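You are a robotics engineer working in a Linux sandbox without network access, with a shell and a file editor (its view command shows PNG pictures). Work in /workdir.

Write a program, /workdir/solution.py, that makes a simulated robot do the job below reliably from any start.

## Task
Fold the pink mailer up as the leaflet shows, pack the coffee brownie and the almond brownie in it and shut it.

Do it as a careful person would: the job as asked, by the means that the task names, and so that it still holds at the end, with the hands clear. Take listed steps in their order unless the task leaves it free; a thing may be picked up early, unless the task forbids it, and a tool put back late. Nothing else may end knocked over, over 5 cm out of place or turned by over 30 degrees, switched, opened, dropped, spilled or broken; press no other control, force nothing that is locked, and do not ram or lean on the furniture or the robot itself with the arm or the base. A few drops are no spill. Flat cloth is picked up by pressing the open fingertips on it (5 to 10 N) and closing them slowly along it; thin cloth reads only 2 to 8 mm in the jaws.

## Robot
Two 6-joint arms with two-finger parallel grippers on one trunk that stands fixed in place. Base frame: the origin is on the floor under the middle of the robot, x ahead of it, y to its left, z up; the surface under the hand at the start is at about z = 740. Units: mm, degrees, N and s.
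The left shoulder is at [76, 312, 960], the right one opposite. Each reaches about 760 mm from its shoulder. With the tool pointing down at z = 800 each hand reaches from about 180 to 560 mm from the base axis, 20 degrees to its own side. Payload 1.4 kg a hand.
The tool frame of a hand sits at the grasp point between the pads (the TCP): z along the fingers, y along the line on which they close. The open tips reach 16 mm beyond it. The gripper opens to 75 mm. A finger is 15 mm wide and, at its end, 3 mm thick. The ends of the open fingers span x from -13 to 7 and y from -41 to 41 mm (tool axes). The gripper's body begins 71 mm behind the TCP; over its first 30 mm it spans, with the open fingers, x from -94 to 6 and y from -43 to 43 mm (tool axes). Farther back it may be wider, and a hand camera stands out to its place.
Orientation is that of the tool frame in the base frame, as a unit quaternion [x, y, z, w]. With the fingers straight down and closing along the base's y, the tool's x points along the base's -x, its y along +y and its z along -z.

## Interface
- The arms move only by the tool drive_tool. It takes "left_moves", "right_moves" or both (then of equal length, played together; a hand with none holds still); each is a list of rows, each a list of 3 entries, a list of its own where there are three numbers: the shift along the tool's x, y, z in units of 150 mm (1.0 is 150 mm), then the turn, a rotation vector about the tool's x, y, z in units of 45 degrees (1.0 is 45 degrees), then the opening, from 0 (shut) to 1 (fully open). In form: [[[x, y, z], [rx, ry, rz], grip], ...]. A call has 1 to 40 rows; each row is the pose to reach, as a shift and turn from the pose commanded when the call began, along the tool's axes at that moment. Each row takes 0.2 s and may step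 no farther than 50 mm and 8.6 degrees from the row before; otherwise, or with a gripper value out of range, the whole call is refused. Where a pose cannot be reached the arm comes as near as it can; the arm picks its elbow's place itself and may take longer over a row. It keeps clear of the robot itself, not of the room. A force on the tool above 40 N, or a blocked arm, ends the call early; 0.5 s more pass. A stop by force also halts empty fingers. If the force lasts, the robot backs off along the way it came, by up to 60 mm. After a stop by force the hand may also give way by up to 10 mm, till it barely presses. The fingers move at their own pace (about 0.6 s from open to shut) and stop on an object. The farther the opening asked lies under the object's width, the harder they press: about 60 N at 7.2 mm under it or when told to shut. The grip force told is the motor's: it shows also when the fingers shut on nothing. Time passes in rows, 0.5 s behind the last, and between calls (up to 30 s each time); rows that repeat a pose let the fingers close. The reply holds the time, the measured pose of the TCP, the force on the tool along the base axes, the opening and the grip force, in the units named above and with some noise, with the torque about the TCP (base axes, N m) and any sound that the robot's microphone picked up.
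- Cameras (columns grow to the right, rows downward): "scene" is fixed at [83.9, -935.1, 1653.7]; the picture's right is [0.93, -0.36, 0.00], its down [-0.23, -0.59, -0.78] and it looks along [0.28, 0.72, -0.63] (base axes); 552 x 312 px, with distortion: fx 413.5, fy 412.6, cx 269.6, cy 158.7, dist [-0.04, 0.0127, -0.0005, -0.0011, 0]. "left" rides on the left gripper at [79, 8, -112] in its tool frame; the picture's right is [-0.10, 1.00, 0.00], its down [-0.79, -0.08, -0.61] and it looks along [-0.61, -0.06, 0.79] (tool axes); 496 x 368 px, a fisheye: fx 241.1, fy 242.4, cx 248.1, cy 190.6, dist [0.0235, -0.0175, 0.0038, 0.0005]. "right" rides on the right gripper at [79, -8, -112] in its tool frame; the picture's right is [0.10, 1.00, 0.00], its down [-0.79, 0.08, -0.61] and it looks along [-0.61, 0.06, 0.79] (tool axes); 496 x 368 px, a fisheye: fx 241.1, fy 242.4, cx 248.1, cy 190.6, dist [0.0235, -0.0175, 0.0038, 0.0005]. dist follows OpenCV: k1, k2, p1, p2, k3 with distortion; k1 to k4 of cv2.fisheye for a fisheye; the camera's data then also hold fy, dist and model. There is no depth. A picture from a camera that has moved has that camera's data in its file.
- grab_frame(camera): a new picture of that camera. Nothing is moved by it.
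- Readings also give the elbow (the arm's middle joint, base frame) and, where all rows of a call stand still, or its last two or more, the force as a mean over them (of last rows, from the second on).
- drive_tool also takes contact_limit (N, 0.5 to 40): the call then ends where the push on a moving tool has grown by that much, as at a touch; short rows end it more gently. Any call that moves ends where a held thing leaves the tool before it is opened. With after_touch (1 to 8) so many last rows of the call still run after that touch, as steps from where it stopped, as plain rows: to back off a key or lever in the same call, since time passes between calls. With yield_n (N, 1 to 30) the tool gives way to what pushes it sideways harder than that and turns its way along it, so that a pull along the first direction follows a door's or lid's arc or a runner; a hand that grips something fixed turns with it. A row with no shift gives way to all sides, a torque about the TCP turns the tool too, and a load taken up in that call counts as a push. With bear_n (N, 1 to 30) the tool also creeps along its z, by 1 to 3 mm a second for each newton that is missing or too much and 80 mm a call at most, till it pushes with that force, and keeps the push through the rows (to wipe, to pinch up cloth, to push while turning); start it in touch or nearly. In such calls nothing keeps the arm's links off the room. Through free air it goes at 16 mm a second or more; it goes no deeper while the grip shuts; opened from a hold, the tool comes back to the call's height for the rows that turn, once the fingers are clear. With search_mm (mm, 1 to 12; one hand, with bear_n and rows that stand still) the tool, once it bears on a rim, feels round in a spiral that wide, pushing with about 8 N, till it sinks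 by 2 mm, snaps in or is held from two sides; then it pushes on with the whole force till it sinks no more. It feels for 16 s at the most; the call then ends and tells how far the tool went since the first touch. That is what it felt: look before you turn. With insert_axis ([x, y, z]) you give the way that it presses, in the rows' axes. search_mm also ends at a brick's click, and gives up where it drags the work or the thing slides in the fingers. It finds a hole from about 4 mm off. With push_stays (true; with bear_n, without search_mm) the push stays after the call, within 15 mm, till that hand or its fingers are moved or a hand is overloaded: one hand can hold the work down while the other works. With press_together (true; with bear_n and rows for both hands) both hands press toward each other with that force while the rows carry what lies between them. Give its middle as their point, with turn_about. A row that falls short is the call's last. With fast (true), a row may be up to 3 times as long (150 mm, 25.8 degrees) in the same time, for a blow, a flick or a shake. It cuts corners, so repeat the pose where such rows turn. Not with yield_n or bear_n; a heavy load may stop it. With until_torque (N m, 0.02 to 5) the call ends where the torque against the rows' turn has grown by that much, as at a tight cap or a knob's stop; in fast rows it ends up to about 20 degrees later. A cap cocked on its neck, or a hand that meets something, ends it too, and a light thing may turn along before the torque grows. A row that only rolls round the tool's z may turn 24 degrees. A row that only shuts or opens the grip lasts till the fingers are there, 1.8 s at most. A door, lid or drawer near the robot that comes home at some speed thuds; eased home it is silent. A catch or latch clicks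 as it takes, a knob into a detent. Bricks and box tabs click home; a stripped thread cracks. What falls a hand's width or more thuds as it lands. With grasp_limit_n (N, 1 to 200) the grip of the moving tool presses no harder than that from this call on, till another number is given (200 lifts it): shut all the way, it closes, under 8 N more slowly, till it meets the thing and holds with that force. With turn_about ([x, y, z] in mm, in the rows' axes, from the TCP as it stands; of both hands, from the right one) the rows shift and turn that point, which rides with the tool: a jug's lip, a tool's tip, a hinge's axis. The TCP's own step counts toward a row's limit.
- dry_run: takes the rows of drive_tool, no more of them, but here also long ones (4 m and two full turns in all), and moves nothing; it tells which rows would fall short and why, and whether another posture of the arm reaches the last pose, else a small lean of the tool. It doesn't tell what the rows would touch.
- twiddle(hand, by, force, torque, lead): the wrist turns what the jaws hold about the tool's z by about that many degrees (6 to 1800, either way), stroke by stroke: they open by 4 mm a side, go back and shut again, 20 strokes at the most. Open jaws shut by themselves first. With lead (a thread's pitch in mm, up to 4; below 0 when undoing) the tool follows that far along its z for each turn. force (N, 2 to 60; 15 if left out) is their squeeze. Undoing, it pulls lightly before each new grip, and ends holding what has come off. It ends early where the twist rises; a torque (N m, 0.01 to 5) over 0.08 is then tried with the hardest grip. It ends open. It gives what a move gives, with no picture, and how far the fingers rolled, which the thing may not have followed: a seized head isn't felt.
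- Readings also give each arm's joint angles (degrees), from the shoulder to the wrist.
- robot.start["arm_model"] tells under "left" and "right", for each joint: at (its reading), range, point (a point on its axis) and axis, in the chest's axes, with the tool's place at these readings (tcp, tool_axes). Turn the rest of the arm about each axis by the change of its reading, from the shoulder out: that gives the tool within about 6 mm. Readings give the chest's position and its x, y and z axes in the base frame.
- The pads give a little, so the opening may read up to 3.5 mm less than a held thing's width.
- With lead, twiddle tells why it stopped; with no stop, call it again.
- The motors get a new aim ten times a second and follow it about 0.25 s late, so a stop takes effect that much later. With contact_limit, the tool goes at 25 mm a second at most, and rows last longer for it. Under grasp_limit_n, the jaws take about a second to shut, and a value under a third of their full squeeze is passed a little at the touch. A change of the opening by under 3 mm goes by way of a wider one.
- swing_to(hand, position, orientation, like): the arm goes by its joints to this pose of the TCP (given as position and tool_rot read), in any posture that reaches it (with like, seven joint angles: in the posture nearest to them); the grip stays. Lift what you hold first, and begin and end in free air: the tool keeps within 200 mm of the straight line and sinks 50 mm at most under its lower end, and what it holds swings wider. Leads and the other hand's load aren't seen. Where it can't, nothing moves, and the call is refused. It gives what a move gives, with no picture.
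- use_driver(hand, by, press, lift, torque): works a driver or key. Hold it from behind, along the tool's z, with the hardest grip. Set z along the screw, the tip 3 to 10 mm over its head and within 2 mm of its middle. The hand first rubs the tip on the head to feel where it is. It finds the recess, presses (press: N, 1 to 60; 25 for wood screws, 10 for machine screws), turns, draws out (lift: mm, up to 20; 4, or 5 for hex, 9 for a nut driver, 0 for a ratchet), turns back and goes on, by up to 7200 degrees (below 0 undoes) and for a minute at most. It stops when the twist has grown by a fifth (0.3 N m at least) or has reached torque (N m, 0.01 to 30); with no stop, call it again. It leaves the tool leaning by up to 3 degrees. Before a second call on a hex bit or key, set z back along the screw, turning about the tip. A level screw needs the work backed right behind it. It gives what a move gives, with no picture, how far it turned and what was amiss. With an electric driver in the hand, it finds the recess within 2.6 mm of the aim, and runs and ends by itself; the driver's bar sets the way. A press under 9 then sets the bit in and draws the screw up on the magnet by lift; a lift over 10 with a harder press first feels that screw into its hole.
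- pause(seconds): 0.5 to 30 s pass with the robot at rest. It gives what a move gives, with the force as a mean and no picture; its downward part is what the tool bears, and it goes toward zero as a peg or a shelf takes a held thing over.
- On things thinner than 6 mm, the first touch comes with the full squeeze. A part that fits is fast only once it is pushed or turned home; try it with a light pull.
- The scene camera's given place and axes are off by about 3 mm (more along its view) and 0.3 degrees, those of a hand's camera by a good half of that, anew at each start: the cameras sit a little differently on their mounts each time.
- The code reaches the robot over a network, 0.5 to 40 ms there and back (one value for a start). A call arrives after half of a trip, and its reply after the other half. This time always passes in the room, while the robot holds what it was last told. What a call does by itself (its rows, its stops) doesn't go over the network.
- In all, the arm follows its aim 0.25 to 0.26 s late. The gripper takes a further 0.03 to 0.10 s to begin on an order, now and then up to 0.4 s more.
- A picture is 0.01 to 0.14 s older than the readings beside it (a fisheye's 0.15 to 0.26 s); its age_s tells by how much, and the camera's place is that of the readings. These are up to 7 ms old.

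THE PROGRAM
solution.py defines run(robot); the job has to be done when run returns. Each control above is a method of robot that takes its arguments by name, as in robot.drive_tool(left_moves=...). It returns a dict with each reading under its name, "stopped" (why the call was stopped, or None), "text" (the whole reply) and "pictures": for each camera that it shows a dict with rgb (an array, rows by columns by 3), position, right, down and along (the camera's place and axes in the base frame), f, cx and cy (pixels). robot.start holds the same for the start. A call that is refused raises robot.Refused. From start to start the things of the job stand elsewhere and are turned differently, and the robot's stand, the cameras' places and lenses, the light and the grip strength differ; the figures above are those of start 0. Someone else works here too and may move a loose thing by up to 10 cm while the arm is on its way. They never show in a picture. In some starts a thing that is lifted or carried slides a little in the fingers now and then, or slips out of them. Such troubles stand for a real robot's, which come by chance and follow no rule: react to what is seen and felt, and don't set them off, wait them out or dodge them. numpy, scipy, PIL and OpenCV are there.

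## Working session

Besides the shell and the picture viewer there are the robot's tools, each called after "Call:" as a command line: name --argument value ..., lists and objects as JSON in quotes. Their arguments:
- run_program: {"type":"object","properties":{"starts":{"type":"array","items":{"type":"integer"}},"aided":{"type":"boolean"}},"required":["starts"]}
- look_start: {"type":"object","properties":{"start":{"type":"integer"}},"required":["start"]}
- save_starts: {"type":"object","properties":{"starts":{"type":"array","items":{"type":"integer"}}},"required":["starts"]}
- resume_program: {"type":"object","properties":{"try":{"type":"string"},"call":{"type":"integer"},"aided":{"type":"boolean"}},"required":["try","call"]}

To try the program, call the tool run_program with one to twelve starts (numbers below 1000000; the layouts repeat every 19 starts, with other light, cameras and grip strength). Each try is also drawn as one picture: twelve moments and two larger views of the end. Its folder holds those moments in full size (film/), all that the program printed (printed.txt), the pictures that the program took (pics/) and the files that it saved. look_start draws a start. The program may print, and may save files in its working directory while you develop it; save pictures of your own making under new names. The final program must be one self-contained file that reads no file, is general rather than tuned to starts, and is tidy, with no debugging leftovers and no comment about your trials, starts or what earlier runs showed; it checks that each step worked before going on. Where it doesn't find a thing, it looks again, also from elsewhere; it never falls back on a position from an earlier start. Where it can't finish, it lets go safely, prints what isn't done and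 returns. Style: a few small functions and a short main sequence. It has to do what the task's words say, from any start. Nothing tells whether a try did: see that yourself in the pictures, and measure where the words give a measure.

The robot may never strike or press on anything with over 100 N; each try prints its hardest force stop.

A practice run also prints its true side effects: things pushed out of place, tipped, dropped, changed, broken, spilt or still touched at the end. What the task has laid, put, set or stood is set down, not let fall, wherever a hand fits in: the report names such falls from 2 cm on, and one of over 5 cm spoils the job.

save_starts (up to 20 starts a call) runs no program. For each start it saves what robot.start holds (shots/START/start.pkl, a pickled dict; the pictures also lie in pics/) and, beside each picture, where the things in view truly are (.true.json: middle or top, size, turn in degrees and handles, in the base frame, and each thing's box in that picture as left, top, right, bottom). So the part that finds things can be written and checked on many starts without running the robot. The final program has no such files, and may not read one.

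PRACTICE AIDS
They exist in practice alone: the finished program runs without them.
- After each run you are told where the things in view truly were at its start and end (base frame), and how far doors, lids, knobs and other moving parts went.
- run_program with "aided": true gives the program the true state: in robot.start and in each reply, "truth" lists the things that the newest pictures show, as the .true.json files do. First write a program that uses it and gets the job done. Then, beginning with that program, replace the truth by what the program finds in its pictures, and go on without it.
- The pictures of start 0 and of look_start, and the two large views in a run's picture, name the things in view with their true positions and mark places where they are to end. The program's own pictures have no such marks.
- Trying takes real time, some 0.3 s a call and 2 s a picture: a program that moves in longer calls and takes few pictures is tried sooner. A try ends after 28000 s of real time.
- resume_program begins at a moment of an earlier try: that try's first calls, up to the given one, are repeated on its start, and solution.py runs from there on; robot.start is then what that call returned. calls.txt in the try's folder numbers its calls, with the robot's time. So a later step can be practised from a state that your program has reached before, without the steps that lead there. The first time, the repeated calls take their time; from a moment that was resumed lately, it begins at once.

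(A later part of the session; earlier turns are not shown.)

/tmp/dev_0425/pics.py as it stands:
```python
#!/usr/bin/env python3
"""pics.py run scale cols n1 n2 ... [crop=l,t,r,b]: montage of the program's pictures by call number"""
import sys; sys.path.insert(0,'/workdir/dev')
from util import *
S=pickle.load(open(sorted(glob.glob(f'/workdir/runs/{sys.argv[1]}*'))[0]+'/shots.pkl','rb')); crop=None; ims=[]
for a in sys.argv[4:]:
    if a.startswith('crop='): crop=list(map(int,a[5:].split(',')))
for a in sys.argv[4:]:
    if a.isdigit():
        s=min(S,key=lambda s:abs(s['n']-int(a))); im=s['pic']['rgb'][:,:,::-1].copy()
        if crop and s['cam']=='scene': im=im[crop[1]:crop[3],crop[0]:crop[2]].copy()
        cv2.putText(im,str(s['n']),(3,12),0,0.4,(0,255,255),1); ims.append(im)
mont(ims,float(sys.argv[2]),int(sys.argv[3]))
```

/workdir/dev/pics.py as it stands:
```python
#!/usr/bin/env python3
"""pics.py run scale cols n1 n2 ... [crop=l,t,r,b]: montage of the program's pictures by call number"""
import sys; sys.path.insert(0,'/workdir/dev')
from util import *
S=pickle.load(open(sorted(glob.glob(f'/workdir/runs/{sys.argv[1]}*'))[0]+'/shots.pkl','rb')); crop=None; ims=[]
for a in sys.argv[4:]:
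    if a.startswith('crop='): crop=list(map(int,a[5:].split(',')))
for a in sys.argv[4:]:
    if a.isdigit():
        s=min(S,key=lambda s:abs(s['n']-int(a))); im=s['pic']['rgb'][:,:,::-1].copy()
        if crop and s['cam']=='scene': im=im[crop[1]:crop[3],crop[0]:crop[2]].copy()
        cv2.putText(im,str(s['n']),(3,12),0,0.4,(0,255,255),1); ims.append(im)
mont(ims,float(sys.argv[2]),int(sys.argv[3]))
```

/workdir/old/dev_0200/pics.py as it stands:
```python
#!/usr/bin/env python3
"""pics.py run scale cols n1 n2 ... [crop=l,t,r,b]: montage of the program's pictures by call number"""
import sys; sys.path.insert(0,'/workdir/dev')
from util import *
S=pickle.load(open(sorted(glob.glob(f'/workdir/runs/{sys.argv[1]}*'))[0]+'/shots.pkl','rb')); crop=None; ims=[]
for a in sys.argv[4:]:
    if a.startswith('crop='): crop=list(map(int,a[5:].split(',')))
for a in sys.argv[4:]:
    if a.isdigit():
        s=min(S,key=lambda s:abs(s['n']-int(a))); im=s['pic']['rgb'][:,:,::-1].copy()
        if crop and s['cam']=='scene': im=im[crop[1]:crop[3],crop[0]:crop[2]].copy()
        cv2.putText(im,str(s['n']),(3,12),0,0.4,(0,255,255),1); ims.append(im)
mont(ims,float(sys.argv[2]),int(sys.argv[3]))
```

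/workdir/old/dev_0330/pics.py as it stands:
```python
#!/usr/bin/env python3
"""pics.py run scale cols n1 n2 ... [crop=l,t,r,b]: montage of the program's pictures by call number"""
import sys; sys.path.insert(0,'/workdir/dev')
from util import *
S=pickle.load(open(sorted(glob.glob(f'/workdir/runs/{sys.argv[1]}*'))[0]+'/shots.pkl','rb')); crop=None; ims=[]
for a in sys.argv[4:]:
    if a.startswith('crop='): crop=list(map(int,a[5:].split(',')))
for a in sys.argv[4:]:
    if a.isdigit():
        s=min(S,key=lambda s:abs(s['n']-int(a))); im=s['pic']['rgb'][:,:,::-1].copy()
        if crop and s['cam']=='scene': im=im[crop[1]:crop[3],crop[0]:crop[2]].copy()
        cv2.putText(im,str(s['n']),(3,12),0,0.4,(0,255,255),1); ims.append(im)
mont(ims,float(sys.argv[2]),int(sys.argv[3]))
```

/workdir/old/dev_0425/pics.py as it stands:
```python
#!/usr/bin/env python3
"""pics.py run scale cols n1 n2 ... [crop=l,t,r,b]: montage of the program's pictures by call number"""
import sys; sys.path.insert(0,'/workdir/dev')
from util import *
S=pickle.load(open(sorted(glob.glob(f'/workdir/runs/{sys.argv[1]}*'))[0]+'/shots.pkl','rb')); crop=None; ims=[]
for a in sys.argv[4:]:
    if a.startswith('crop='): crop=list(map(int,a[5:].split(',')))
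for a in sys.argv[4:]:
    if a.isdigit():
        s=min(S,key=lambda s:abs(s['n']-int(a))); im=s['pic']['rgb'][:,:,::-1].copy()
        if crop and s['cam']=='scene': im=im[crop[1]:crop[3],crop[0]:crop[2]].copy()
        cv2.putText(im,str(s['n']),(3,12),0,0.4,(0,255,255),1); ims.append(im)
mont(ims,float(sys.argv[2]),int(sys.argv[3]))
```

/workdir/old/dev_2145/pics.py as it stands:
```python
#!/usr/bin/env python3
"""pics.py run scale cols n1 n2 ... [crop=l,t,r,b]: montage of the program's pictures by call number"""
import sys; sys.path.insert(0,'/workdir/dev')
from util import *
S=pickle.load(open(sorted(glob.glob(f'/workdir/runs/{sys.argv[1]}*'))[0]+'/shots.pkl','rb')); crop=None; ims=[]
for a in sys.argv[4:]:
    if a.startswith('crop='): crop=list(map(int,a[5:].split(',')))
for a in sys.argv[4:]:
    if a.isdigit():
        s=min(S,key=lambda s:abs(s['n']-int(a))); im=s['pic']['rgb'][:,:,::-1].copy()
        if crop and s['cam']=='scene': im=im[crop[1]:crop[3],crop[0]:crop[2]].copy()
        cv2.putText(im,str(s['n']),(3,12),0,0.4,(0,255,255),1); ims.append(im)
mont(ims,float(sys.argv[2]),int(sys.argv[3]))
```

```bash
cd /workdir/runs; grep -h ^wall 057*/log.txt | tr '\n' ';'; echo; sed -n '/checkpoint raise_sides/,$p' 057_start70/log.txt | awk '/ fit /{k=$1; if(k!=p && l) print l; if(k!=p||$3>b){b=$3; l=$0}; p=k; next} {if(l) print l; l=""; p=""; print}' | sed 's/the held thing left the tool; the commanded pose is now the measured one/unheld/' | cut -c1-165 | awk '/ rim /{n++; if(n>6 && n%8) next} !/ rim /&&!/STOPPED/{n=0} {print}' | head -64; for s in 69 71 72 78 79 80 81 82 83 84 86; do echo -n "$s: rims $(grep -c ' rim ' 057_start$s/log.txt) rolled $(grep -c '#[0-9]* rolled' 057_start$s/log.txt); "; done
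```

```text
wall 2764 sim 1479.4;wall 2546 sim 1243.6;wall 2350 sim 1166.6;wall 2758 sim 1374.3;wall 2257 sim 1032.2;wall 2318 sim 1070.2;wall 2716 sim 1507.3;wall 2407 sim 1235.4;wall 2730 sim 1470.7;wall 2217 sim 1078.6;wall 2194 sim 1098.0;wall 2581 sim 1365.8;
== checkpoint raise_sides call 323 t=716.1
#327 landed:  | l tip(-99,70,66) off(-2,2,-2) F(0,-1,-5) g62 | r tip(97,-56,68) off(0,3,1) F(0,-1,-6) g0
#328 squared:  | l tip(-105,26,59) off(-8,-1,1) F(5,1,-14) g62 | r tip(99,-26,58) off(3,3,1) F(-1,1,-12) g0
#330 pressed:  | l tip(-105,-10,58) off(-8,-6,1) F(5,2,-24) g50 | r tip(166,-29,108) off(0,0,3) F(0,0,-1) g0
#331 lid leant:  | l tip(-105,-10,58) off(-7,-7,1) F(5,3,-24) g48 | r tip(54,88,159) off(-1,1,2) F(0,1,0) g0
#334 back ear top:  | r tip(58,53,45) off(-3,10,9) F(2,-1,2) g0
#335 back ear free:  | r tip(177,36,69) off(1,3,1) F(0,-1,0) g0
#341 half rolled:  | r tip(91,26,67) off(-3,1,11) F(-3,2,-4) g50
#342 rolled:  | r tip(81,46,57) off(-9,22,31) F(-3,3,-10) g20
#344 rim 7 14 0:  | l tip(-103,-8,58) off(-5,-4,1) F(3,2,-23) g48 | r tip(81,-20,92) off(-14,22,26) F(1,0,-21) g19
#352 fit 0.97 at (451,-13,-88) F=72 B=72 Lid=-6 Rfe=85 Rbe=85 Ro=107 Rr=-1 Ri=14 Lfe=86 Lbe=84 Li=15
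#355 slid 1/6:  | l tip(-145,-14,2) off(-3,0,0) F(-2,-3,-9) g0 | r tip(119,-26,-1) off(6,-3,-3) F(-3,-3,-8) g0
#356 slid 5/6:  | l tip(-150,-20,2) off(-4,-4,-1) F(-2,-2,-9) g0 | r tip(114,-34,-1) off(5,-6,-4) F(-3,-3,-7) g0
#362 fit 0.96 at (442,45,-88) F=64 B=69 Lid=-8 Rfe=85 Rbe=85 Ro=101 Rr=4 Ri=13 Lfe=86 Lbe=84 Li=14
#362 stroke [-22.2  17.9  -2.1] did [-9.8 58.4  0.1] gain 1.00: 
#365 slid 1/8:  | l tip(-106,1,2) off(-3,2,0) F(5,-1,-8) g0 | r tip(152,-13,-2) off(-1,-3,-3) F(4,-1,-7) g0
#366 slid 5/8:  | l tip(-83,0,2) off(0,2,-1) F(4,-1,-8) g0 | r tip(175,-22,-1) off(1,-7,-4) F(4,-1,-7) g0
#372 fit 0.97 at (450,54,-89) F=64 B=68 Lid=-8 Rfe=85 Rbe=85 Ro=100 Rr=4 Ri=13 Lfe=86 Lbe=84 Li=14
#372 stroke [ -6.6 -45.2  -1.7] did [ 8.   8.3 -0.7] gain 2.20: 
#375 slid 1/12:  | l tip(-99,-9,3) off(1,1,0) F(4,-1,-9) g0 | r tip(157,-19,-2) off(1,-5,-3) F(4,-1,-8) g0
#376 slid 5/12:  | l tip(-68,-23,2) off(3,-3,-1) F(3,-1,-8) g0 | r tip(184,-32,-1) off(-1,-6,-4) F(5,-1,-7) g0
#377 slid 9/12:  | l tip(-55,-26,2) off(-5,1,-1) F(4,-1,-8) g0 | r tip(207,-43,-1) off(0,-8,-4) F(5,-1,-7) g0
#378 slid 13/12:  | r tip(209,-44,-1) off(3,-9,-4) F(4,-1,-8) g0
#379 slid 17/12: 
#380 slid 21/12:  | l tip(-53,-26,2) off(-3,1,-1) F(5,-2,-8) g0
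#386 fit 0.96 at (445,55,-85) F=61 B=66 Lid=-8 Rfe=85 Rbe=85 Ro=96 Rr=10 Ri=16 Lfe=87 Lbe=84 Li=14
#386 stroke [-29.7 -78.5  -2. ] did [-5.1  1.9  4.2] gain 2.20: 
#389 slid 1/14:  | l tip(-107,0,2) off(-4,2,0) F(5,-1,-9) g0 | r tip(153,-20,-2) off(1,-4,-3) F(3,-2,-8) g0
#390 slid 5/14:  | l tip(-77,0,2) off(1,2,-1) F(4,-1,-8) g0 | r tip(175,-39,-1) off(0,-6,-4) F(4,-2,-7) g0
#391 slid 9/14:  | l tip(-53,-3,2) off(1,2,-1) F(4,-1,-8) g0 | r tip(197,-53,-1) off(-2,-5,-4) F(4,-2,-6) g0
#392 slid 13/14:  | l tip(-50,-3,2) off(-2,1,-1) F(4,-1,-8) g0 | r tip(205,-59,-1) off(1,-7,-4) F(4,-2,-7) g0
#398 fit 0.97 at (458,36,-81) F=64 B=66 Lid=-8 Rfe=85 Rbe=85 Ro=92 Rr=14 Ri=20 Lfe=87 Lbe=84 Li=14
#398 stroke [-21.  -80.4 -11.2] did [ 13.4 -19.9   3.4] gain 2.20: 
#401 slid 1/15:  | l tip(-116,-2,2) off(-4,2,0) F(5,-1,-9) g0 | r tip(144,-29,-2) off(2,-5,-3) F(2,-3,-8) g0
#402 slid 5/15:  | l tip(-95,-3,2) off(0,1,-1) F(4,-1,-8) g0 | r tip(156,-54,-2) off(-1,-5,-5) F(2,-4,-6) g0
#403 slid 9/15:  | l tip(-74,-5,3) off(3,2,0) F(4,-1,-8) g0 | r tip(169,-83,-1) off(-1,-9,-4) F(3,-3,-7) g0
#404 slid 13/15:  | l tip(-67,-6,2) off(1,1,-1) F(4,-1,-8) g0 | r tip(175,-95,-2) off(-1,-9,-4) F(3,-3,-7) g0
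#410 fit 0.98 at (462,33,-80) F=66 B=66 Lid=-8 Rfe=85 Rbe=85 Ro=92 Rr=14 Ri=20 Lfe=87 Lbe=85 Li=14
#410 stroke [-38.  -60.5 -18.7] did [ 4.  -2.3  1.3] gain 2.20: 
#413 slid 1/15:  | l tip(-116,-2,3) off(-3,1,0) F(5,0,-9) g0 | r tip(143,-31,-2) off(2,-4,-3) F(2,-4,-8) g0
#414 slid 5/15:  | l tip(-95,-2,3) off(2,2,0) F(4,-1,-8) g0 | r tip(154,-61,-2) off(0,-6,-5) F(2,-4,-7) g0
#415 slid 9/15:  | l tip(-76,-4,3) off(3,2,0) F(4,-1,-8) g0 | r tip(164,-93,-2) off(-1,-10,-4) F(2,-3,-7) g0
#416 slid 13/15:  | l tip(-68,-5,2) off(1,1,-1) F(4,-1,-8) g0 | r tip(168,-105,-1) off(-2,-8,-4) F(3,-3,-7) g0
#422 fit 0.98 at (463,29,-80) F=68 B=64 Lid=-6 Rfe=85 Rbe=85 Ro=92 Rr=14 Ri=21 Lfe=87 Lbe=87 Li=14
#422 stroke [-41.9 -58.3 -21.7] did [ 1.3 -3.8  0.6] gain 2.20: 
#426 slid 1/15:  | l tip(-119,-3,2) off(-5,0,0) F(5,0,-9) g0 | r tip(140,-36,-2) off(0,-7,-3) F(2,-3,-8) g0
#427 slid 5/15:  | l tip(-100,-2,2) off(-1,1,-1) F(5,0,-8) g0 | r tip(151,-65,-2) off(-1,-7,-5) F(2,-3,-7) g0
#428 slid 9/15:  | l tip(-80,-2,2) off(3,2,-1) F(4,-1,-8) g0 | r tip(159,-93,-1) off(-2,-7,-4) F(2,-3,-6) g0
#429 slid 13/15:  | l tip(-71,-3,2) off(1,1,-1) F(4,-1,-8) g0 | r tip(164,-107,-1) off(0,-6,-4) F(2,-3,-6) g0
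#435 fit 0.98 at (461,33,-79) F=68 B=64 Lid=-6 Rfe=85 Rbe=85 Ro=85 Rr=19 Ri=21 Lfe=87 Lbe=86 Li=14
#435 stroke [-43.3 -54.4 -23.1] did [-2.7  3.2  0.1] gain 2.20: 
#439 slid 1/15:  | l tip(-107,1,3) off(6,3,0) F(3,0,-8) g0 | r tip(142,-41,3) off(1,-13,2) F(1,-1,-13) g0
#440 slid 5/15:  | l tip(-96,1,2) off(1,3,-1) F(3,-1,-8) g0 | r tip(152,-61,4) off(-1,-4,1) F(1,-1,-10) g0
#441 slid 9/15:  | l tip(-82,0,2) off(-3,2,-1) F(4,-1,-8) g0 | r tip(161,-86,3) off(-2,-1,0) F(1,-1,-9) g0
#442 slid 13/15:  | l tip(-72,-1,2) off(-3,1,-1) F(4,-1,-8) g0 | r tip(168,-104,3) off(0,-5,0) F(1,-1,-9) g0
#443 slid 17/15: 
#449 fit 0.97 at (431,8,-99) F=71 B=63 Lid=-5 Rfe=85 Rbe=85 Ro=97 Rr=20 Ri=15 Lfe=92 Lbe=86 Li=14
#449 stroke [-40.6 -57.7 -23.2] did [-29.6 -24.6 -19.5] gain 1.45: 
#453 slid 1/7:  | l tip(-121,-20,2) off(-2,0,0) F(3,-3,-8) g0 | r tip(133,27,4) off(-1,-3,1) F(1,5,-10) g0
#454 slid 5/7:  | l tip(-111,-30,2) off(2,-3,-1) F(3,-3,-8) g0 | r tip(134,45,4) off(0,5,1) F(0,4,-9) g0
#460 fit 0.98 at (440,-3,-87) F=65 B=62 Lid=-4 Rfe=85 Rbe=85 Ro=95 Rr=26 Ri=16 Lfe=92 Lbe=86 Li=13
#460 stroke [  5.8 -11.7  13. ] did [  8.6 -11.3  12.1] gain 1.00: 
#464 landed:  | l tip(-98,64,65) off(-2,1,-3) F(0,-1,-5) g62 | r tip(98,-60,67) off(0,-2,-1) F(0,0,-6) g0
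#465 squared:  | l tip(-103,27,59) off(-8,0,1) F(4,0,-14) g62 | r tip(97,-32,58) off(1,-3,1) F(-2,3,-13) g0
69: rims 10 rolled 2; 71: rims 19 rolled 2; 72: rims 15 rolled 2; 78: rims 10 rolled 2; 79: rims 15 rolled 2; 80: rims 16 rolled 2; 81: rims 16 rolled 2; 82: rims 21 rolled 2; 83: rims 14 rolled 2; 84: rims 13 rolled 2; 86: rims 13 rolled 2; 
```

```bash
cd /workdir/runs; sed -n '/^#465 /,$p' 057_start70/log.txt | awk '/ fit /{k=$1; if(k!=p && l) print l; if(k!=p||$3>b){b=$3; l=$0}; p=k; next} {if(l) print l; l=""; p=""; print}' | sed 's/the held thing left the tool; the commanded pose is now the measured one/unheld/' | grep -v " slid " | cut -c1-150 | head -44; for d in 056* 057*; do echo "$d $(grep -E 'half rolled|[0-9] rolled' $d/log.txt | head -2 | sed 's/.*r tip/ /' | tr '\n' ' ')"; done | cut -c1-130
```

```text
#465 squared:  | l tip(-103,27,59) off(-8,0,1) F(4,0,-14) g62 | r tip(97,-32,58) off(1,-3,1) F(-2,3,-13) g0
#467 pressed:  | l tip(-104,-9,58) off(-6,-5,1) F(4,2,-23) g48 | r tip(167,-28,107) off(1,2,1) F(-1,0,-1) g0
#468 lid leant:  | r tip(53,86,157) off(-2,-1,0) F(0,1,0) g0
#473 half rolled:  | r tip(87,20,57) off(-7,-5,3) F(0,1,-2) g50
#474 rolled:  | r tip(82,16,20) off(-8,-7,-6) F(0,0,-1) g17
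#476 rim 7 14 0:  | r tip(92,-46,64) off(-4,-4,-2) F(1,2,-14) g7
#484 fit 0.98 at (451,6,-80) F=74 B=69 Lid=-4 Rfe=85 Rbe=86 Ro=5 Rr=77 Ri=16 Lfe=92 Lbe=86 Li=14
#494 fit 0.98 at (425,-21,-94) F=69 B=65 Lid=-3 Rfe=85 Rbe=86 Ro=2 Rr=89 Ri=16 Lfe=93 Lbe=86 Li=13
#494 stroke [-21.1  -7.8 -13. ] did [-26.  -26.7 -13.1] gain 1.00: 
#510 fit 0.98 at (435,-7,-90) F=68 B=65 Lid=-3 Rfe=85 Rbe=86 Ro=2 Rr=95 Ri=21 Lfe=95 Lbe=86 Li=13
#510 stroke [10.4 20.9  3.5] did [10.9 13.8  3.7] gain 1.18: 
#515 landed:  | l tip(-100,64,65) off(-3,4,-3) F(0,-2,-4) g62 | r tip(97,-55,67) off(0,2,-1) F(1,-1,-5) g0
#516 squared:  | l tip(-102,28,58) off(-5,1,1) F(3,-1,-13) g62 | r tip(98,-28,58) off(2,1,1) F(-1,2,-12) g0
#518 pressed:  | l tip(-102,-5,57) off(-5,-1,0) F(3,1,-22) g48 | r tip(168,-27,104) off(1,3,-1) F(0,-1,1) g0
#519 lid leant:  | l tip(-101,-3,57) off(-4,1,0) F(2,0,-21) g48 | r tip(52,80,152) off(-3,-7,-4) F(0,3,-1) g0
#522 back ear top:  | r tip(58,51,44) off(-4,7,8) F(2,-1,2) g0
#523 back ear free:  | r tip(176,38,69) off(0,5,1) F(1,-1,1) g0
#527 half rolled:  | l tip(-103,-3,57) off(-6,1,0) F(3,0,-21) g47 | r tip(90,15,54) off(-6,-8,1) F(-2,2,-2) g50
#528 rolled:  | r tip(81,19,23) off(-10,-5,-3) F(0,0,-1) g17
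#530 rim 7 14 0:  | r tip(89,-45,66) off(-7,-2,0) F(2,1,-14) g8
  #531 STOPPED stopped in row 2 (right hand): the force on the tool passed its limit at 40 N (the readings are from after the @ withdraw:6<raise_side:
#538 fit 0.98 at (455,-11,-74) F=76 B=69 Lid=-3 Rfe=86 Rbe=86 Ro=4 Rr=74 Ri=18 Lfe=95 Lbe=86 Li=13
#551 fit 0.98 at (444,-2,-89) F=72 B=64 Lid=-1 Rfe=86 Rbe=92 Ro=4 Rr=76 Ri=18 Lfe=95 Lbe=86 Li=13
#551 stroke [-26.9  15.  -21.8] did [-11.    9.5 -14.8] gain 1.49: 
#554 landed:  | l tip(-100,64,65) off(-3,3,-2) F(0,-1,-5) g62 | r tip(98,-50,67) off(1,1,0) F(0,0,-6) g0
#555 squared:  | l tip(-103,27,58) off(-6,0,1) F(3,0,-13) g62 | r tip(98,-28,58) off(2,1,1) F(-1,2,-12) g0
#557 pressed:  | l tip(-102,-7,57) off(-5,-3,0) F(3,1,-22) g48 | r tip(167,-26,103) off(1,4,-2) F(1,-1,2) g0
#558 lid leant:  | r tip(51,80,153) off(-4,-8,-4) F(-1,3,-1) g0
#562 back ear top:  | r tip(59,54,48) off(-2,9,10) F(0,1,0) g0
#563 back ear free:  | l tip(-101,-5,57) off(-4,-1,0) F(2,1,-21) g48 | r tip(176,37,69) off(0,4,0) F(1,-1,1) g0
#568 half rolled:  | r tip(94,18,49) off(0,-5,-5) F(-3,2,-1) g50
  #569 STOPPED stopped in row 13 (right hand): unheld @ roll_side:24<close_side:12<raise_side:6
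  #569 t=1218.7 ['the left forearm leant on something, up to 7 N'] @ roll_side:24<close_side:12<raise_side:6
#570 rolled:  | l tip(-109,4,57) off(-12,7,0) F(5,-1,-22) g48 | r tip(73,61,67) off(-17,37,42) F(-1,-5,-5) g18
#572 rim 7 14 0:  | r tip(73,-9,100) off(-22,33,35) F(3,-5,-20) g8
#580 fit 0.99 at (459,3,-87) F=74 B=67 Lid=-4 Rfe=86 Rbe=92 Ro=44 Rr=77 Ri=18 Lfe=95 Lbe=86 Li=14
FAILED NotDone('the right side wall did not click home') @ raise_side:1663<raise_sides:1667<steps:1851
wall 2546 sim 1243.6
056_start50  (92,29,72) off(-4,4,16) F(-3,2,-4) g51  (86,42,54) off(-4,18,29) F(-6,6,-14) g17 
056_start51  (91,32,68) off(-3,9,14) F(0,-2,-2) g50  (87,41,44) off(-3,17,19) F(-2,-2,-4) g17 
056_start52 
056_start53  (91,31,70) off(-3,8,16) F(-2,0,-3) g50  (87,44,48) off(-3,20,23) F(-4,2,-9) g18 
056_start54  (91,26,68) off(-3,3,14) F(-3,2,-4) g51  (88,42,47) off(-2,18,22) F(-4,1,-8) g18 
056_start55  (92,27,67) off(-3,3,13) F(-4,2,-4) g50  (87,41,46) off(-3,17,21) F(-4,2,-9) g14 
056_start56  (92,29,67) off(-3,6,13) F(-2,0,-3) g51  (86,44,46) off(-4,20,21) F(-3,0,-7) g16 
056_start57  (92,30,68) off(-3,6,14) F(-3,1,-3) g51  (88,40,47) off(-1,16,22) F(-4,3,-10) g14 
056_start58  (92,31,71) off(-2,7,17) F(-4,2,-5) g51  (88,44,49) off(-2,19,23) F(-4,2,-10) g18 
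056_start62  (92,27,67) off(-3,5,13) F(-3,1,-3) g50  (86,39,36) off(-4,15,10) F(-1,-6,1) g17 
056_start66  (91,28,67) off(-4,5,14) F(-2,0,-3) g51  (86,42,48) off(-4,18,22) F(-4,2,-9) g18 
056_start68  (90,31,68) off(-4,8,14) F(0,-2,-2) g51  (87,42,34) off(-3,18,9) F(1,-10,6) g18 
057_start69  (91,27,67) off(-4,4,12) F(-2,1,-3) g50  (86,30,31) off(-4,6,6) F(-2,-1,-3) g18 
057_start70  (91,26,67) off(-3,1,11) F(-3,2,-4) g50  (81,46,57) off(-9,22,31) F(-3,3,-10) g20 
057_start71  (90,29,71) off(-5,6,17) F(-2,1,-4) g51  (83,45,50) off(-7,22,25) F(-2,-1,-6) g17 
057_start72  (91,25,68) off(-4,2,14) F(-3,3,-5) g51  (85,44,50) off(-5,19,24) F(-3,3,-9) g17 
057_start78  (91,29,68) off(-3,5,13) F(-3,1,-4) g50  (87,40,43) off(-3,16,18) F(-3,1,-7) g18 
057_start79  (94,30,69) off(-1,7,16) F(-4,2,-4) g50  (89,42,46) off(0,17,20) F(-4,2,-8) g16 
057_start80  (92,31,67) off(-3,7,14) F(-1,-1,-3) g50  (87,43,48) off(-3,20,22) F(-3,1,-7) g16 
057_start81  (91,27,69) off(-4,3,15) F(-4,3,-5) g51  (84,41,44) off(-6,17,19) F(-2,-1,-5) g17 
057_start82  (91,28,68) off(-3,5,14) F(-3,1,-4) g51  (86,31,35) off(-4,7,10) F(-2,1,-5) g20 
057_start83  (93,30,68) off(-2,7,15) F(-3,1,-4) g50  (89,43,49) off(-1,19,23) F(-4,3,-10) g18 
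057_start84  (93,27,69) off(-2,3,13) F(-5,3,-5) g50  (87,40,45) off(-3,16,20) F(-4,2,-9) g18 
057_start86  (91,28,68) off(-4,4,14) F(-4,2,-5) g51  (85,43,49) off(-5,19,24) F(-4,2,-10) g18 
```

```bash
cd /workdir/dev; python3 pics.py 057_start70 0.9 4 322 350 352 460; cp /workdir/v/m.png /workdir/v/m70.png; python3 - <<'E'
import cv2,numpy as np,subprocess
ims=[cv2.imread('/workdir/v/m70.png')]
for run,ns in (('057_start69',(507,509,529,531)),('057_start82',(508,510,544,546))):
    subprocess.run(['python3','pics.py',run,'0.9','4',*map(str,ns)]); ims.append(cv2.imread('/workdir/v/m.png'))
cv2.imwrite('/workdir/v/m2.png',np.vstack([i[:230] for i in ims]))
E
```

```text
(no output)
```

View /workdir/v/m2.png

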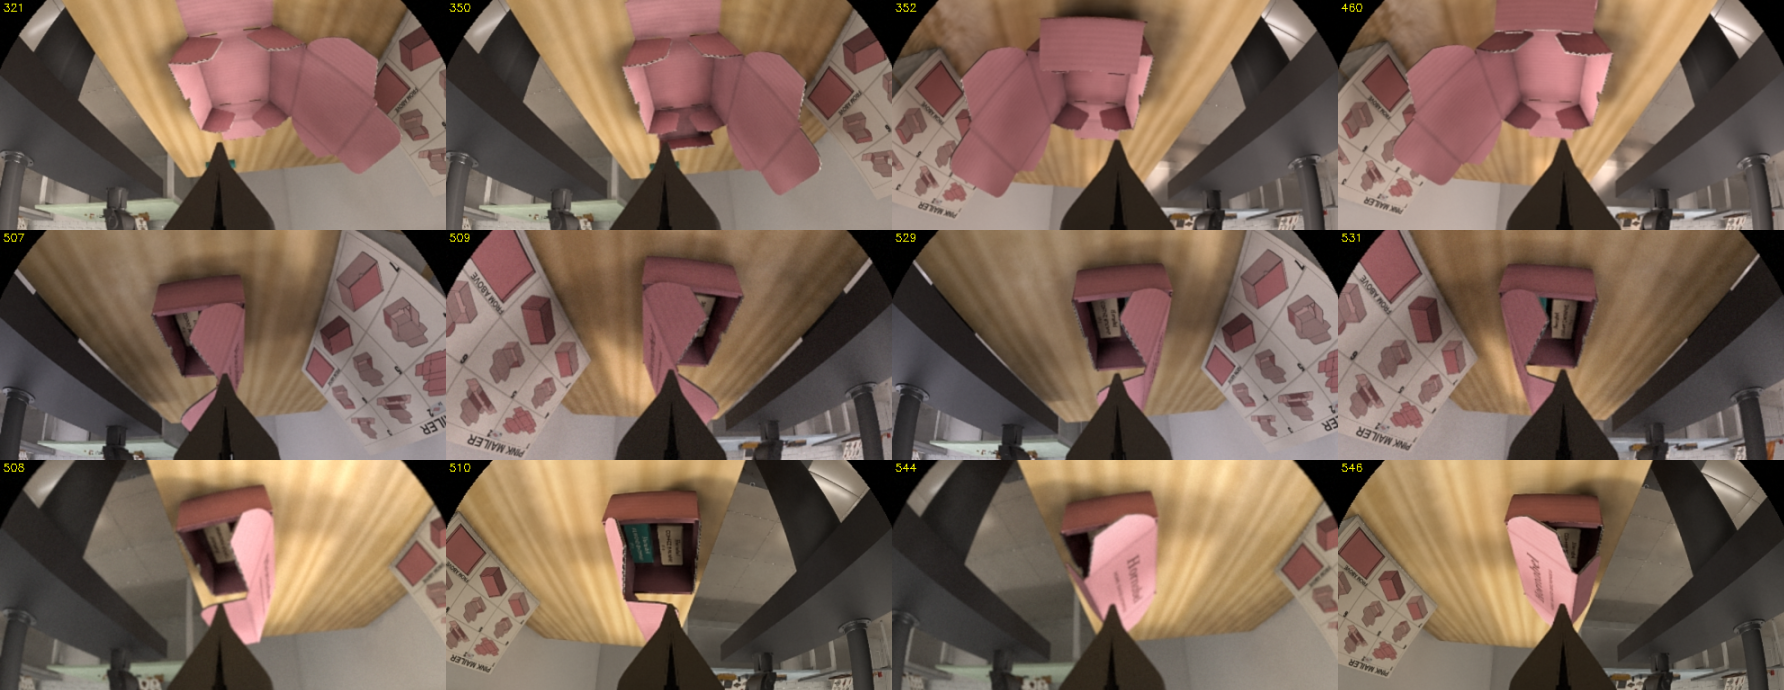

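```bash
cd /workdir/runs; for d in 054* 056* 057*; do l=$(sed -n '/checkpoint shut_lid/,$p' $d/log.txt); echo "${d:1:2}/${d:9} $(echo "$l" | grep -m1 lowered | sed 's/.*lowered://; s/F([^)]*)//g; s/g[0-9]*//g; s/tip//g; s/ //g') P$(echo "$l" | grep -m1 ' propped' | sed 's/.*l tip//; s/ F.*//; s/ //g') B$(echo "$l" | grep -m1 'bend 100' | sed 's/.*r tip([^)]*) off//; s/ F.*//') T$(echo "$l" | grep -m1 'tuck folded' | sed 's/.*r tip([^)]*) off//; s/ F([^)]*)//')"; done | cut -c1-150
```

```text
54/38  P B T
54/39  P B T
54/40 |l(-88,-1,97)off(-2,-4,-3)|r(85,2,104)off(-1,-1,4) P(-89,-49,60)off(-4,-9,-2) B(1,-2,-3) T(2,-1,1) g24
54/41 |l(-86,0,100)off(0,-3,1)|r(87,2,105)off(1,-1,5) P(-89,-42,62)off(-4,-2,-2) B(4,-4,-1) T(5,-4,1) g25
54/42 |l(-85,-1,103)off(1,-4,3)|r(85,-1,99)off(0,-3,0) P(-91,-42,61)off(-4,-4,-1) B(4,-1,-5) T(4,-3,1) g24
54/43 |l(-85,4,104)off(0,2,5)|r(85,3,101)off(-1,0,2) P(-89,-41,62)off(-1,-2,0) B(2,-2,2) T(2,-2,3) g25
54/44 |l(-86,1,102)off(0,-2,3)|r(86,5,105)off(0,2,6) P(-87,-48,61)off(-1,-9,-1) B(2,-4,0) T(1,-7,3) g25
54/45 |l(-88,-2,98)off(-2,-4,-1)|r(85,1,99)off(-1,-2,0) P(-91,-48,59)off(-5,-8,-3) B(3,-3,-1) T(3,-7,3) g24
54/46 |l(-86,-2,100)off(-1,-5,1)|r(84,1,101)off(-1,-2,2) P(-88,-50,62)off(-3,-10,-1) B(3,-7,-3) T(4,-15,2) g25
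54/47 |l(-86,3,101)off(-1,0,2)|r(87,2,103)off(1,0,4) P(-88,-41,60)off(-3,-1,-3) B(1,-1,0) T(2,-3,3) g24
54/48 |l(-88,1,96)off(-2,-1,0)|r(86,1,100)off(0,-1,1) P(-90,-43,58)off(-4,-5,-6) B(2,1,-1) T(3,-3,2) g24
54/49  P B T
56/50 |l(-89,-2,99)off(-2,-4,1)|r(83,0,101)off(-3,-3,2) P(-91,-47,63)off(-6,-5,1) B(0,-3,0) T(5,-9,-12) g24
56/51 |l(-88,0,99)off(-2,-3,0)|r(85,1,99)off(0,-2,0) P(-90,-47,61)off(-4,-7,-2) B(7,-3,-3) T(8,-4,0) g24
56/52  P B T
56/53 |l(-89,-4,92)off(-3,-6,-8)|r(85,1,103)off(-1,-2,4) P(-92,-47,62)off(-7,-8,-1) B(4,-4,-6) T(5,-7,1) g25
56/54 |l(-84,-1,105)off(1,-4,6)|r(87,3,104)off(1,0,4) P(-88,-46,61)off(-1,-8,-4) B(3,-3,-1) T(2,-6,4) g24
56/55 |l(-86,-3,102)off(-1,-6,2)|r(86,0,98)off(1,-3,-1) P(-90,-45,60)off(-4,-6,-3) B(3,0,-5) T(4,-6,0) g24
56/56 |l(-89,0,97)off(-3,-3,-2)|r(86,1,105)off(0,-2,6) P(-90,-44,60)off(-4,-4,-3) B(3,0,-2) T(4,-3,3) g24
56/57 |l(-87,0,103)off(-1,-3,4)|r(84,3,103)off(-1,0,4) P(-91,-44,60)off(-3,-5,-3) B(2,-1,-3) T(2,-4,2) g24
56/58 |l(-84,-1,106)off(1,-3,7)|r(87,1,100)off(1,-2,1) P(-89,-44,61)off(-1,-5,-2) B(3,0,-4) T(4,-3,2) g24
56/62 |l(-88,-2,97)off(-2,-5,-2)|r(85,1,103)off(0,-2,3) P(-90,-49,60)off(-4,-9,-3) B(2,-4,-1) T(2,-3,2) g24
56/66 |l(-85,2,104)off(0,-1,5)|r(85,2,100)off(0,-1,1) P(-88,-40,62)off(0,-1,-1) B(1,-2,-1) T(1,-2,5) g24
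56/68 |l(-82,5,111)off(4,2,12)|r(88,2,99)off(3,0,0) P(-85,-40,62)off(1,0,0) B(3,0,0) T(4,-3,3) g24
57/69 |l(-85,3,101)off(2,1,3)|r(87,3,101)off(1,0,1) P(-86,-38,61)off(-4,-2,-2) B(2,16,22) T(0,14,15) g39
57/70  P B T
57/71 |l(-85,3,101)off(1,1,3)|r(86,2,100)off(1,-1,1) P(-85,-38,61)off(-3,-2,-1) B(3,1,2) T(3,0,5) g24
57/72 |l(-86,4,103)off(0,1,4)|r(86,2,98)off(0,0,-1) P(-86,-38,60)off(-3,-3,-1) B(0,13,7) T(-1,11,16) g38
57/78 |l(-85,2,100)off(0,0,1)|r(84,3,100)off(-2,0,1) P(-86,-38,60)off(-4,-3,-4) B(0,1,2) T(0,1,6) g24
57/79 |l(-85,3,103)off(0,0,3)|r(87,4,105)off(1,2,6) P(-88,-38,60)off(-4,-5,-4) B(3,3,-1) T(3,0,4) g24
57/80 |l(-86,4,97)off(-1,0,-3)|r(86,4,105)off(1,1,6) P(-86,-37,62)off(-3,-3,-1) B(-1,6,10) T(-2,5,16) g37
57/81 |l(-86,3,101)off(-1,1,2)|r(85,3,100)off(-1,0,1) P(-85,-40,61)off(-2,-5,-1) B(1,1,4) T(1,0,7) g24
57/82 |l(-85,3,103)off(0,0,4)|r(86,3,102)off(0,0,2) P(-84,-40,61)off(-1,-5,-2) B(1,24,21) T(0,11,16) g54
57/83 |l(-85,2,100)off(1,-1,1)|r(86,4,102)off(1,1,3) P(-88,-38,60)off(-3,-5,-3) B(0,1,0) T(0,1,3) g24
57/84 |l(-85,5,101)off(0,2,2)|r(85,5,103)off(0,2,4) P(-85,-40,61)off(-3,-5,-3) B(-2,11,8) T(-2,11,15) g38
57/86 |l(-85,3,102)off(0,0,2)|r(86,2,101)off(1,-1,2) P(-86,-38,60)off(-3,-3,-3) B(2,22,18) T(1,12,10) g51
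```

```bash
cd /workdir/dev; cat p9z_main.py; cat p9_lid.py
```

```text
# ---------------------------------------------------------------- the job

WORK = 435
SIDE_WALL = ("outer", "rim", "inner")


def bend(hands, step, arm, expected, least):
    """Repeats a step till it has run smoothly and the panels that it bends are seen to stand at about this angle at least."""
    for attempt in range(6):
        bring(hands)
        smooth = True
        try:
            step(hands, arm)
        except Bumped:
            smooth = attempt > 1
            withdraw(hands, arm)
        locate(hands, expected)
        if smooth and min(hands.angles[name] for name, angle in expected.items() if angle > least) > least * (1 - 0.07 * attempt):
            return
    raise NotDone(f"step {step.__name__} did not bend the card far enough")


def clear_table(hands):
    for name in hands.brownies:
        clear_away(hands, name)
    locate(hands)


def back_station(hands, room):
    """The back wall is worked where that much room is left before the leaflet; turned a little where it is far off."""
    x = min(hands.far - room, 400)
    return x, -90 - np.clip((x - 385) / 4, 0, 10)


def begin_back(hands):
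    hands.station = back_station(hands, 312) if hands.far > 630 else (hands.far - 290, -55)
    bring(hands)
    if min(len(arm.sights) for arm in hands.both) < 7:
        calibrate(hands)
        locate(hands)
    bend(hands, loosen_back, hands.right, {"back": 20}, 11)
    hands.station = back_station(hands, 312)
    bend(hands, start_back, hands.right, {"back": 45, "lid": -5}, 30)


def raise_back(hands):
    if hands.box[0, 3] < 375:
        hands.station = back_station(hands, 228)
    bend(hands, finish_back, hands.right, {"back": 73}, 56)
    hands.station = WORK, -90


def raise_front(hands):
    for arm in hands.both:
        bend(hands, loosen_side, arm, {("inner", arm.side): 16}, 10)
    bend(hands, loosen_front, hands.right, {"front": 16}, 9)
    bend(hands, push_front, hands.right, {"front": 74}, 58)


def turn_ears(hands):
    for arm in hands.both:
        bend(hands, fold_ears, arm, {("front ear", arm.side): 85, ("back ear", arm.side): 85}, 60)


def close_side(hands, arm):
    """Rolls a side up and presses it home, while the other hand holds the far ears or the far side."""
    other, second = hands.other(arm), bool(hands.locked)
    if second:
        take_side(hands, other, 13)
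        glance(hands, arm)
    else:
        square_walls(hands, arm)
    hands.angles.update(front=88, back=88)
    lean_lid(hands, arm)
    if hands.angles["outer", arm.side] < 20:
        fold_ear(hands, arm, "back")
    if not roll_side(hands, arm):
        lean_lid(hands, arm)
        if not roll_side(hands, arm):
            raise Bumped("the side caught on its way up")
    lock_side(hands, arm, None if second else other)
    let_go(hands, arm, *[other] * second)


def raise_side(hands, arm):
    names = [(name, arm.side) for name in SIDE_WALL]
    for _ in range(4):
        hands.heard, walls = "", {name: hands.angles[name] for name in ENDS}
        carry_back(hands) if hands.locked else bring(hands)
        try:
            close_side(hands, arm)
        except Bumped:
            withdraw(hands, arm)
        if "click" in hands.heard:
            names += [("front ear", arm.side), ("back ear", arm.side)]
            hands.angles.update(dict.fromkeys(names, 90))
            hands.locked.update(names, ["front"])
            return locate(hands)
        locate(hands, {**walls, **{name: max(hands.angles[name], 1) for name in names}})
    raise NotDone(f"the {arm.name} side wall did not click home")


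def raise_sides(hands):
    raise_side(hands, hands.right)
    hands.station = WORK + 5, -91
    raise_side(hands, hands.left)
    hands.station = WORK + 23, -91


def pack_both(hands):
    carry_back(hands)
    pack(hands, "almond", 31, -14)
    pack(hands, "coffee", -19, 3)


def close_lid(hands, arm, prop):
    """Does what is left to do of wings, tuck and lid."""
    if slant_of(hands) > 124:
        raise_lid(hands, arm)
    if slant_of(hands) < 108 or min(hands.angles["wing", side] for side in (1, -1)) < 70:
        fold_wings(hands)
        leave_wing(hands, arm)
        reach_tuck(hands, arm)
        leave_wing(hands, hands.other(arm))
    else:
        reach_tuck(hands, arm)
    fold_tuck(hands, arm, prop)
    steer_tuck(hands, arm)
    tuck_in(hands, arm)


def is_tucked(hands, slant):
    return slant_of(hands) > slant and hands.angles["tuck"] > 70


def shut_lid(hands):
    locate(hands)
    carry_back(hands)
    for prop in ((83, -35), (79, -30), (81, -40)) * 2:
        down = False
        try:
            if is_tucked(hands, 158):
                down = press_lid(hands, hands.right)
            else:
                close_lid(hands, hands.right, prop)
        except Bumped:
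            withdraw(hands)
        hands.angles["back"] = 87
        locate(hands, {"lid": 90, "tuck": 88, ("wing", 1): 89, ("wing", -1): 89})
        if down and is_tucked(hands, 170):
            return
    raise NotDone("the lid is not shut with its tuck inside")


STEPS = (calibrate, clear_table, begin_back, raise_back, raise_front, turn_ears, raise_sides, pack_both, shut_lid)


def run(robot):
    hands = Hands(robot)
    try:
        for step in STEPS:
            step(hands)
    except Exception as trouble:
        print(f"Not done, from {step.__name__} on: {trouble}")
        with suppress(robot.Refused):
            withdraw(hands)
# ---------------------------------------------------------------- the lid

LOWERED, PROPPED, SQUEEZED = 130, 133, 152


def slant_of(hands):
    """How far the lid has come over from lying flat on the table; 180 is shut."""
    return hands.angles["back"] + hands.angles["lid"]


def on_lid(hands, panel, slant, bend=0):
    """The pose of a wing or the tuck when the lid stands at this slant."""
    back = np.interp(slant, (85, 120), (85, 90))
    return folded(panel, {"back": back, "lid": slant - back, panel: bend})


def at_wing(hands, bend, slant, out=0):
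    """The pose of the jaws astride a wing, or so far drawn back from it."""
    along = [-cos(48), -sin(48), 0]
    return on_lid(hands, ("wing", 1), slant, bend) @ pose([WING + 22, 190, 0], facing(along, -Y)) @ pose(-Z * out)


def fold_wings(hands):
    """Each hand takes a wing and turns it in; together they lower the lid till the wings are between the walls."""
    first, bent = min(slant_of(hands), 122), {arm: np.clip(hands.angles["wing", arm.side], 22, 88) for arm in hands.both}
    hands.place(*[hands.path(arm, PAD).jaws(66).swing(at_wing(hands, bend, first + 4, 90)).to(at_wing(hands, bend, first + 2, 55), pace=15)
                  for arm, bend in bent.items()], within=2.5)
    hands.play(*[hands.path(arm, PAD).to(at_wing(hands, bend, first), pace=10).jaws(6, 3).jaws(0, 3) for arm, bend in bent.items()],
               grasp_limit_n=25)
    report(hands, f'gripped {hands.left.gap} {hands.right.gap}', 'scene')
    if min(arm.gap for arm in hands.both) < 0.6:
        raise Bumped("a wing is not between the jaws")
    paths = [hands.path(arm, PAD) for arm in hands.both]
    for bend, slant in ((40, 78), (60, 82), (78, 88), (88, 98), (93, 108), (94, 119), (93, LOWERED)):
        for path in paths:
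            path.to(at_wing(hands, max(bend, bent[path.arm]), slant), push=-Z * 0.7, pace=10)
    hands.play(*[path.wait(2) for path in paths])
    hands.angles["lid"] = LOWERED - hands.angles["back"]
    report(hands, 'lowered', 'scene')


def leave_wing(hands, arm):
    hands.play(hands.path(arm, PAD).jaws(30, 3).to(at_wing(hands, 88, LOWERED), push=[0, 0, 0]).to(at_wing(hands, 84, LOWERED - 4, 75), pace=14)
               .to(leaning([220, -75, 130], 50, -35)))
    report(hands, 'left the wing', 'scene')


def prop_lid(hands, arm, place):
    """Lays the closed fingers across the rim, where they stop the wing's edge and so the lid."""
    prop = leaning([*place, 62], 43, 0, 180)
    hands.place(hands.path(arm, TOE).jaws(0).swing(pose([70, -10, 30]) @ prop).to(pose([28, 0, 10]) @ prop, pace=14), within=2)
    hands.play(hands.path(arm, TOE).to(pose(Z * 6) @ prop, pace=6).to(prop, push=-Z * 12, pace=2).wait(1))
    report(hands, 'propped', 'scene')


def pinch_tuck(hands, path, bend, slant, push):
    """Brings the near fingertip to the outside of the tuck and the far one, once it reaches, as far down the lid."""
    reach, tilt = table(bend, (0, 46, 14), (60, 46, 8), (90, 46, 3), (130, 44, 3))
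    reach -= np.interp(bend - hands.angles["tuck"], (5, 60), (7, 0))
    gap = min(75, 2 * reach * cos(bend / 2) + 3)
    near = apply(on_lid(hands, "tuck", slant, bend), [10, LID + reach, -2])
    return path.jaws(gap).to(jaws_at(near, max(tilt, slant + min(bend / 2, 65) - 180)) @ pose(-Y * gap / 2), push=push, pace=7)


def jaws_at(p, tilt):
    """A pose with the jaws closing across the lid's front edge, tilted towards the robot."""
    return pose(p, turn(X * tilt) @ leaning(p, 12)[:3, :3])


def reach_tuck(hands, arm):
    """Sets the near fingertip of the open jaws on the tuck, which keeps the lid from rising."""
    bend = hands.angles["tuck"]
    start = pinch_tuck(hands, hands.path(arm), bend - 16, slant_of(hands) - 2, None).T
    hands.place(hands.path(arm).jaws(75).swing(pose([130, -10, 10]) @ start).to(pose([40, 0, 15]) @ start).to(start, pace=12), within=2.5)
    path = pinch_tuck(hands, hands.path(arm), bend + 5, slant_of(hands), -Z * 0.6)
    hands.play(pinch_tuck(hands, path, bend + 5, LOWERED, None).wait(1))
    report(hands, 'on tuck', 'scene')


def fold_tuck(hands, arm, prop):
    """The near finger bends the tuck, then the jaws squeeze it against the lid and bear down, so that the wings stay in."""
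    other = hands.other(arm)
    prop_lid(hands, other, prop)
    more = np.zeros(3)
    for bend in [bend for bend in (12, 22, 36, 52, 68, 84, 100) if bend > hands.angles["tuck"]]:
        axes = on_lid(hands, "tuck", PROPPED, bend)[:3, :3]
        force = np.array([0, 0.3 + bend / 110, min(3.9, 0.8 + bend / 7)]) + more
        path = pinch_tuck(hands, hands.path(arm), bend, PROPPED, axes @ force)
        hands.play(path.wait(1))
        more += 0.5 * (arm.felt() @ path.frame[:3, :3] @ axes - force) * [0, 1, 1]
    report(hands, f'bend 100 {more}', 'scene')
    path = hands.path(arm)
    for bend, ahead in ((112, 1.5), (124, 0.8), (136, 0.3), (144, 0), (SQUEEZED, 0)):
        pinch_tuck(hands, path, bend, PROPPED, [0, ahead, -3.2]).wait(1)
    hands.play(path.wait(1))
    report(hands, 'tuck folded', 'scene')
    hands.play(hands.path(other, TOE).to(push=[0, 0, 0]).by([35, 0, 3], pace=9).by([50, 0, 30]))
    report(hands, 'unpropped', 'scene')


def steer_tuck(hands, arm):
    """Lowers the lid till the squeezed tuck reaches behind the front wall, bearing harder while the hand stays above its aim."""
    path = hands.path(arm)
    for slant in (142, 150, 157):
        pinch_tuck(hands, path, SQUEEZED, slant, -Z * 3.2)
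    for force in (3.2, 4.7, 6.2, 7.7):
        hands.play(pinch_tuck(hands, path, SQUEEZED, 164, -Z * force).wait(2))
        report(hands, f'steered {force}', 'scene')
        if arm.lag[2] > -5:
            return
        path = hands.path(arm)
    if arm.lag[2] < -16:
        raise Bumped("the lid does not go down")


def tuck_in(hands, arm):
    """Lets the tuck spring against the front wall, and presses the lid down with the far finger."""
    path = hands.path(arm)
    for slant, gap, tilt in ((165, 38, 28), (166, 54, 6), (171, 72, -1), (177, 72, -6), (183, 72, -8)):
        far = apply(on_lid(hands, "tuck", slant), [10, LID - 43, -2])
        path.jaws(gap).to(jaws_at(far, tilt) @ pose(Y * gap / 2), push=-Z * 4.2, pace=7)
    hands.play(path.to(push=-Z * 7).wait(2))
    report(hands, 'pressed', 'scene')
    hands.play(lift_off(hands, arm, 60))
    report(hands, 'lid free', 'scene')


def raise_lid(hands, arm):
    """Gets a fingertip under a tuck that has stayed outside, and lifts the lid by it."""
    def at(v, z):
        return leaning([60, v, min(z, 166 - 0.33 * hands.angles["tuck"])], 62, -20, -90)

    hands.place(hands.path(arm).jaws(0).swing(pose([110, 0, 80]) @ at(-84, 24)).to(pose([70, -6, 6]) @ at(-84, 24), pace=15), within=3)
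    path = hands.path(arm).to(at(-84, 24), pace=10)
    for v, z in ((-82, 60), (-70, 90), (-52, 118), (-34, 140), (-20, 154)):
        path.to(at(v, z), pace=8)
    hands.play(path.wait(2))
    report(hands, 'lid raised', 'scene')
    hands.play(hands.path(arm).to(at(-34, 134), pace=8).by([100, -10, 0], pace=15))
    raised = {**hands.angles, "lid": 40}
    hands.box, hands.angles = fit_mailer(survey(hands, hands.both), hands.box, raised, locked=hands.locked | {"tuck"})[:2]


def press_lid(hands, arm):
    """Presses near the lid's front edge, harder by degrees. Tells whether it is down level with the walls."""
    level = leaning([10, -42, HEIGHT], 12)
    hands.place(hands.path(arm).jaws(0).swing(pose([50, 10, 130]) @ level).to(pose(Z * 45) @ level, pace=20), within=2.5)
    for force in (6, 12, 18):
        hands.play(hands.path(arm).to(level, pace=6).to(push=[0, (force - 6) / 4, -force]).wait(2))
        report(hands, f'lid pressed {force}', 'scene')
        if down := arm.lag[2] > -5:
            break
    hands.play(lift_off(hands, arm, 100))
    return down
```

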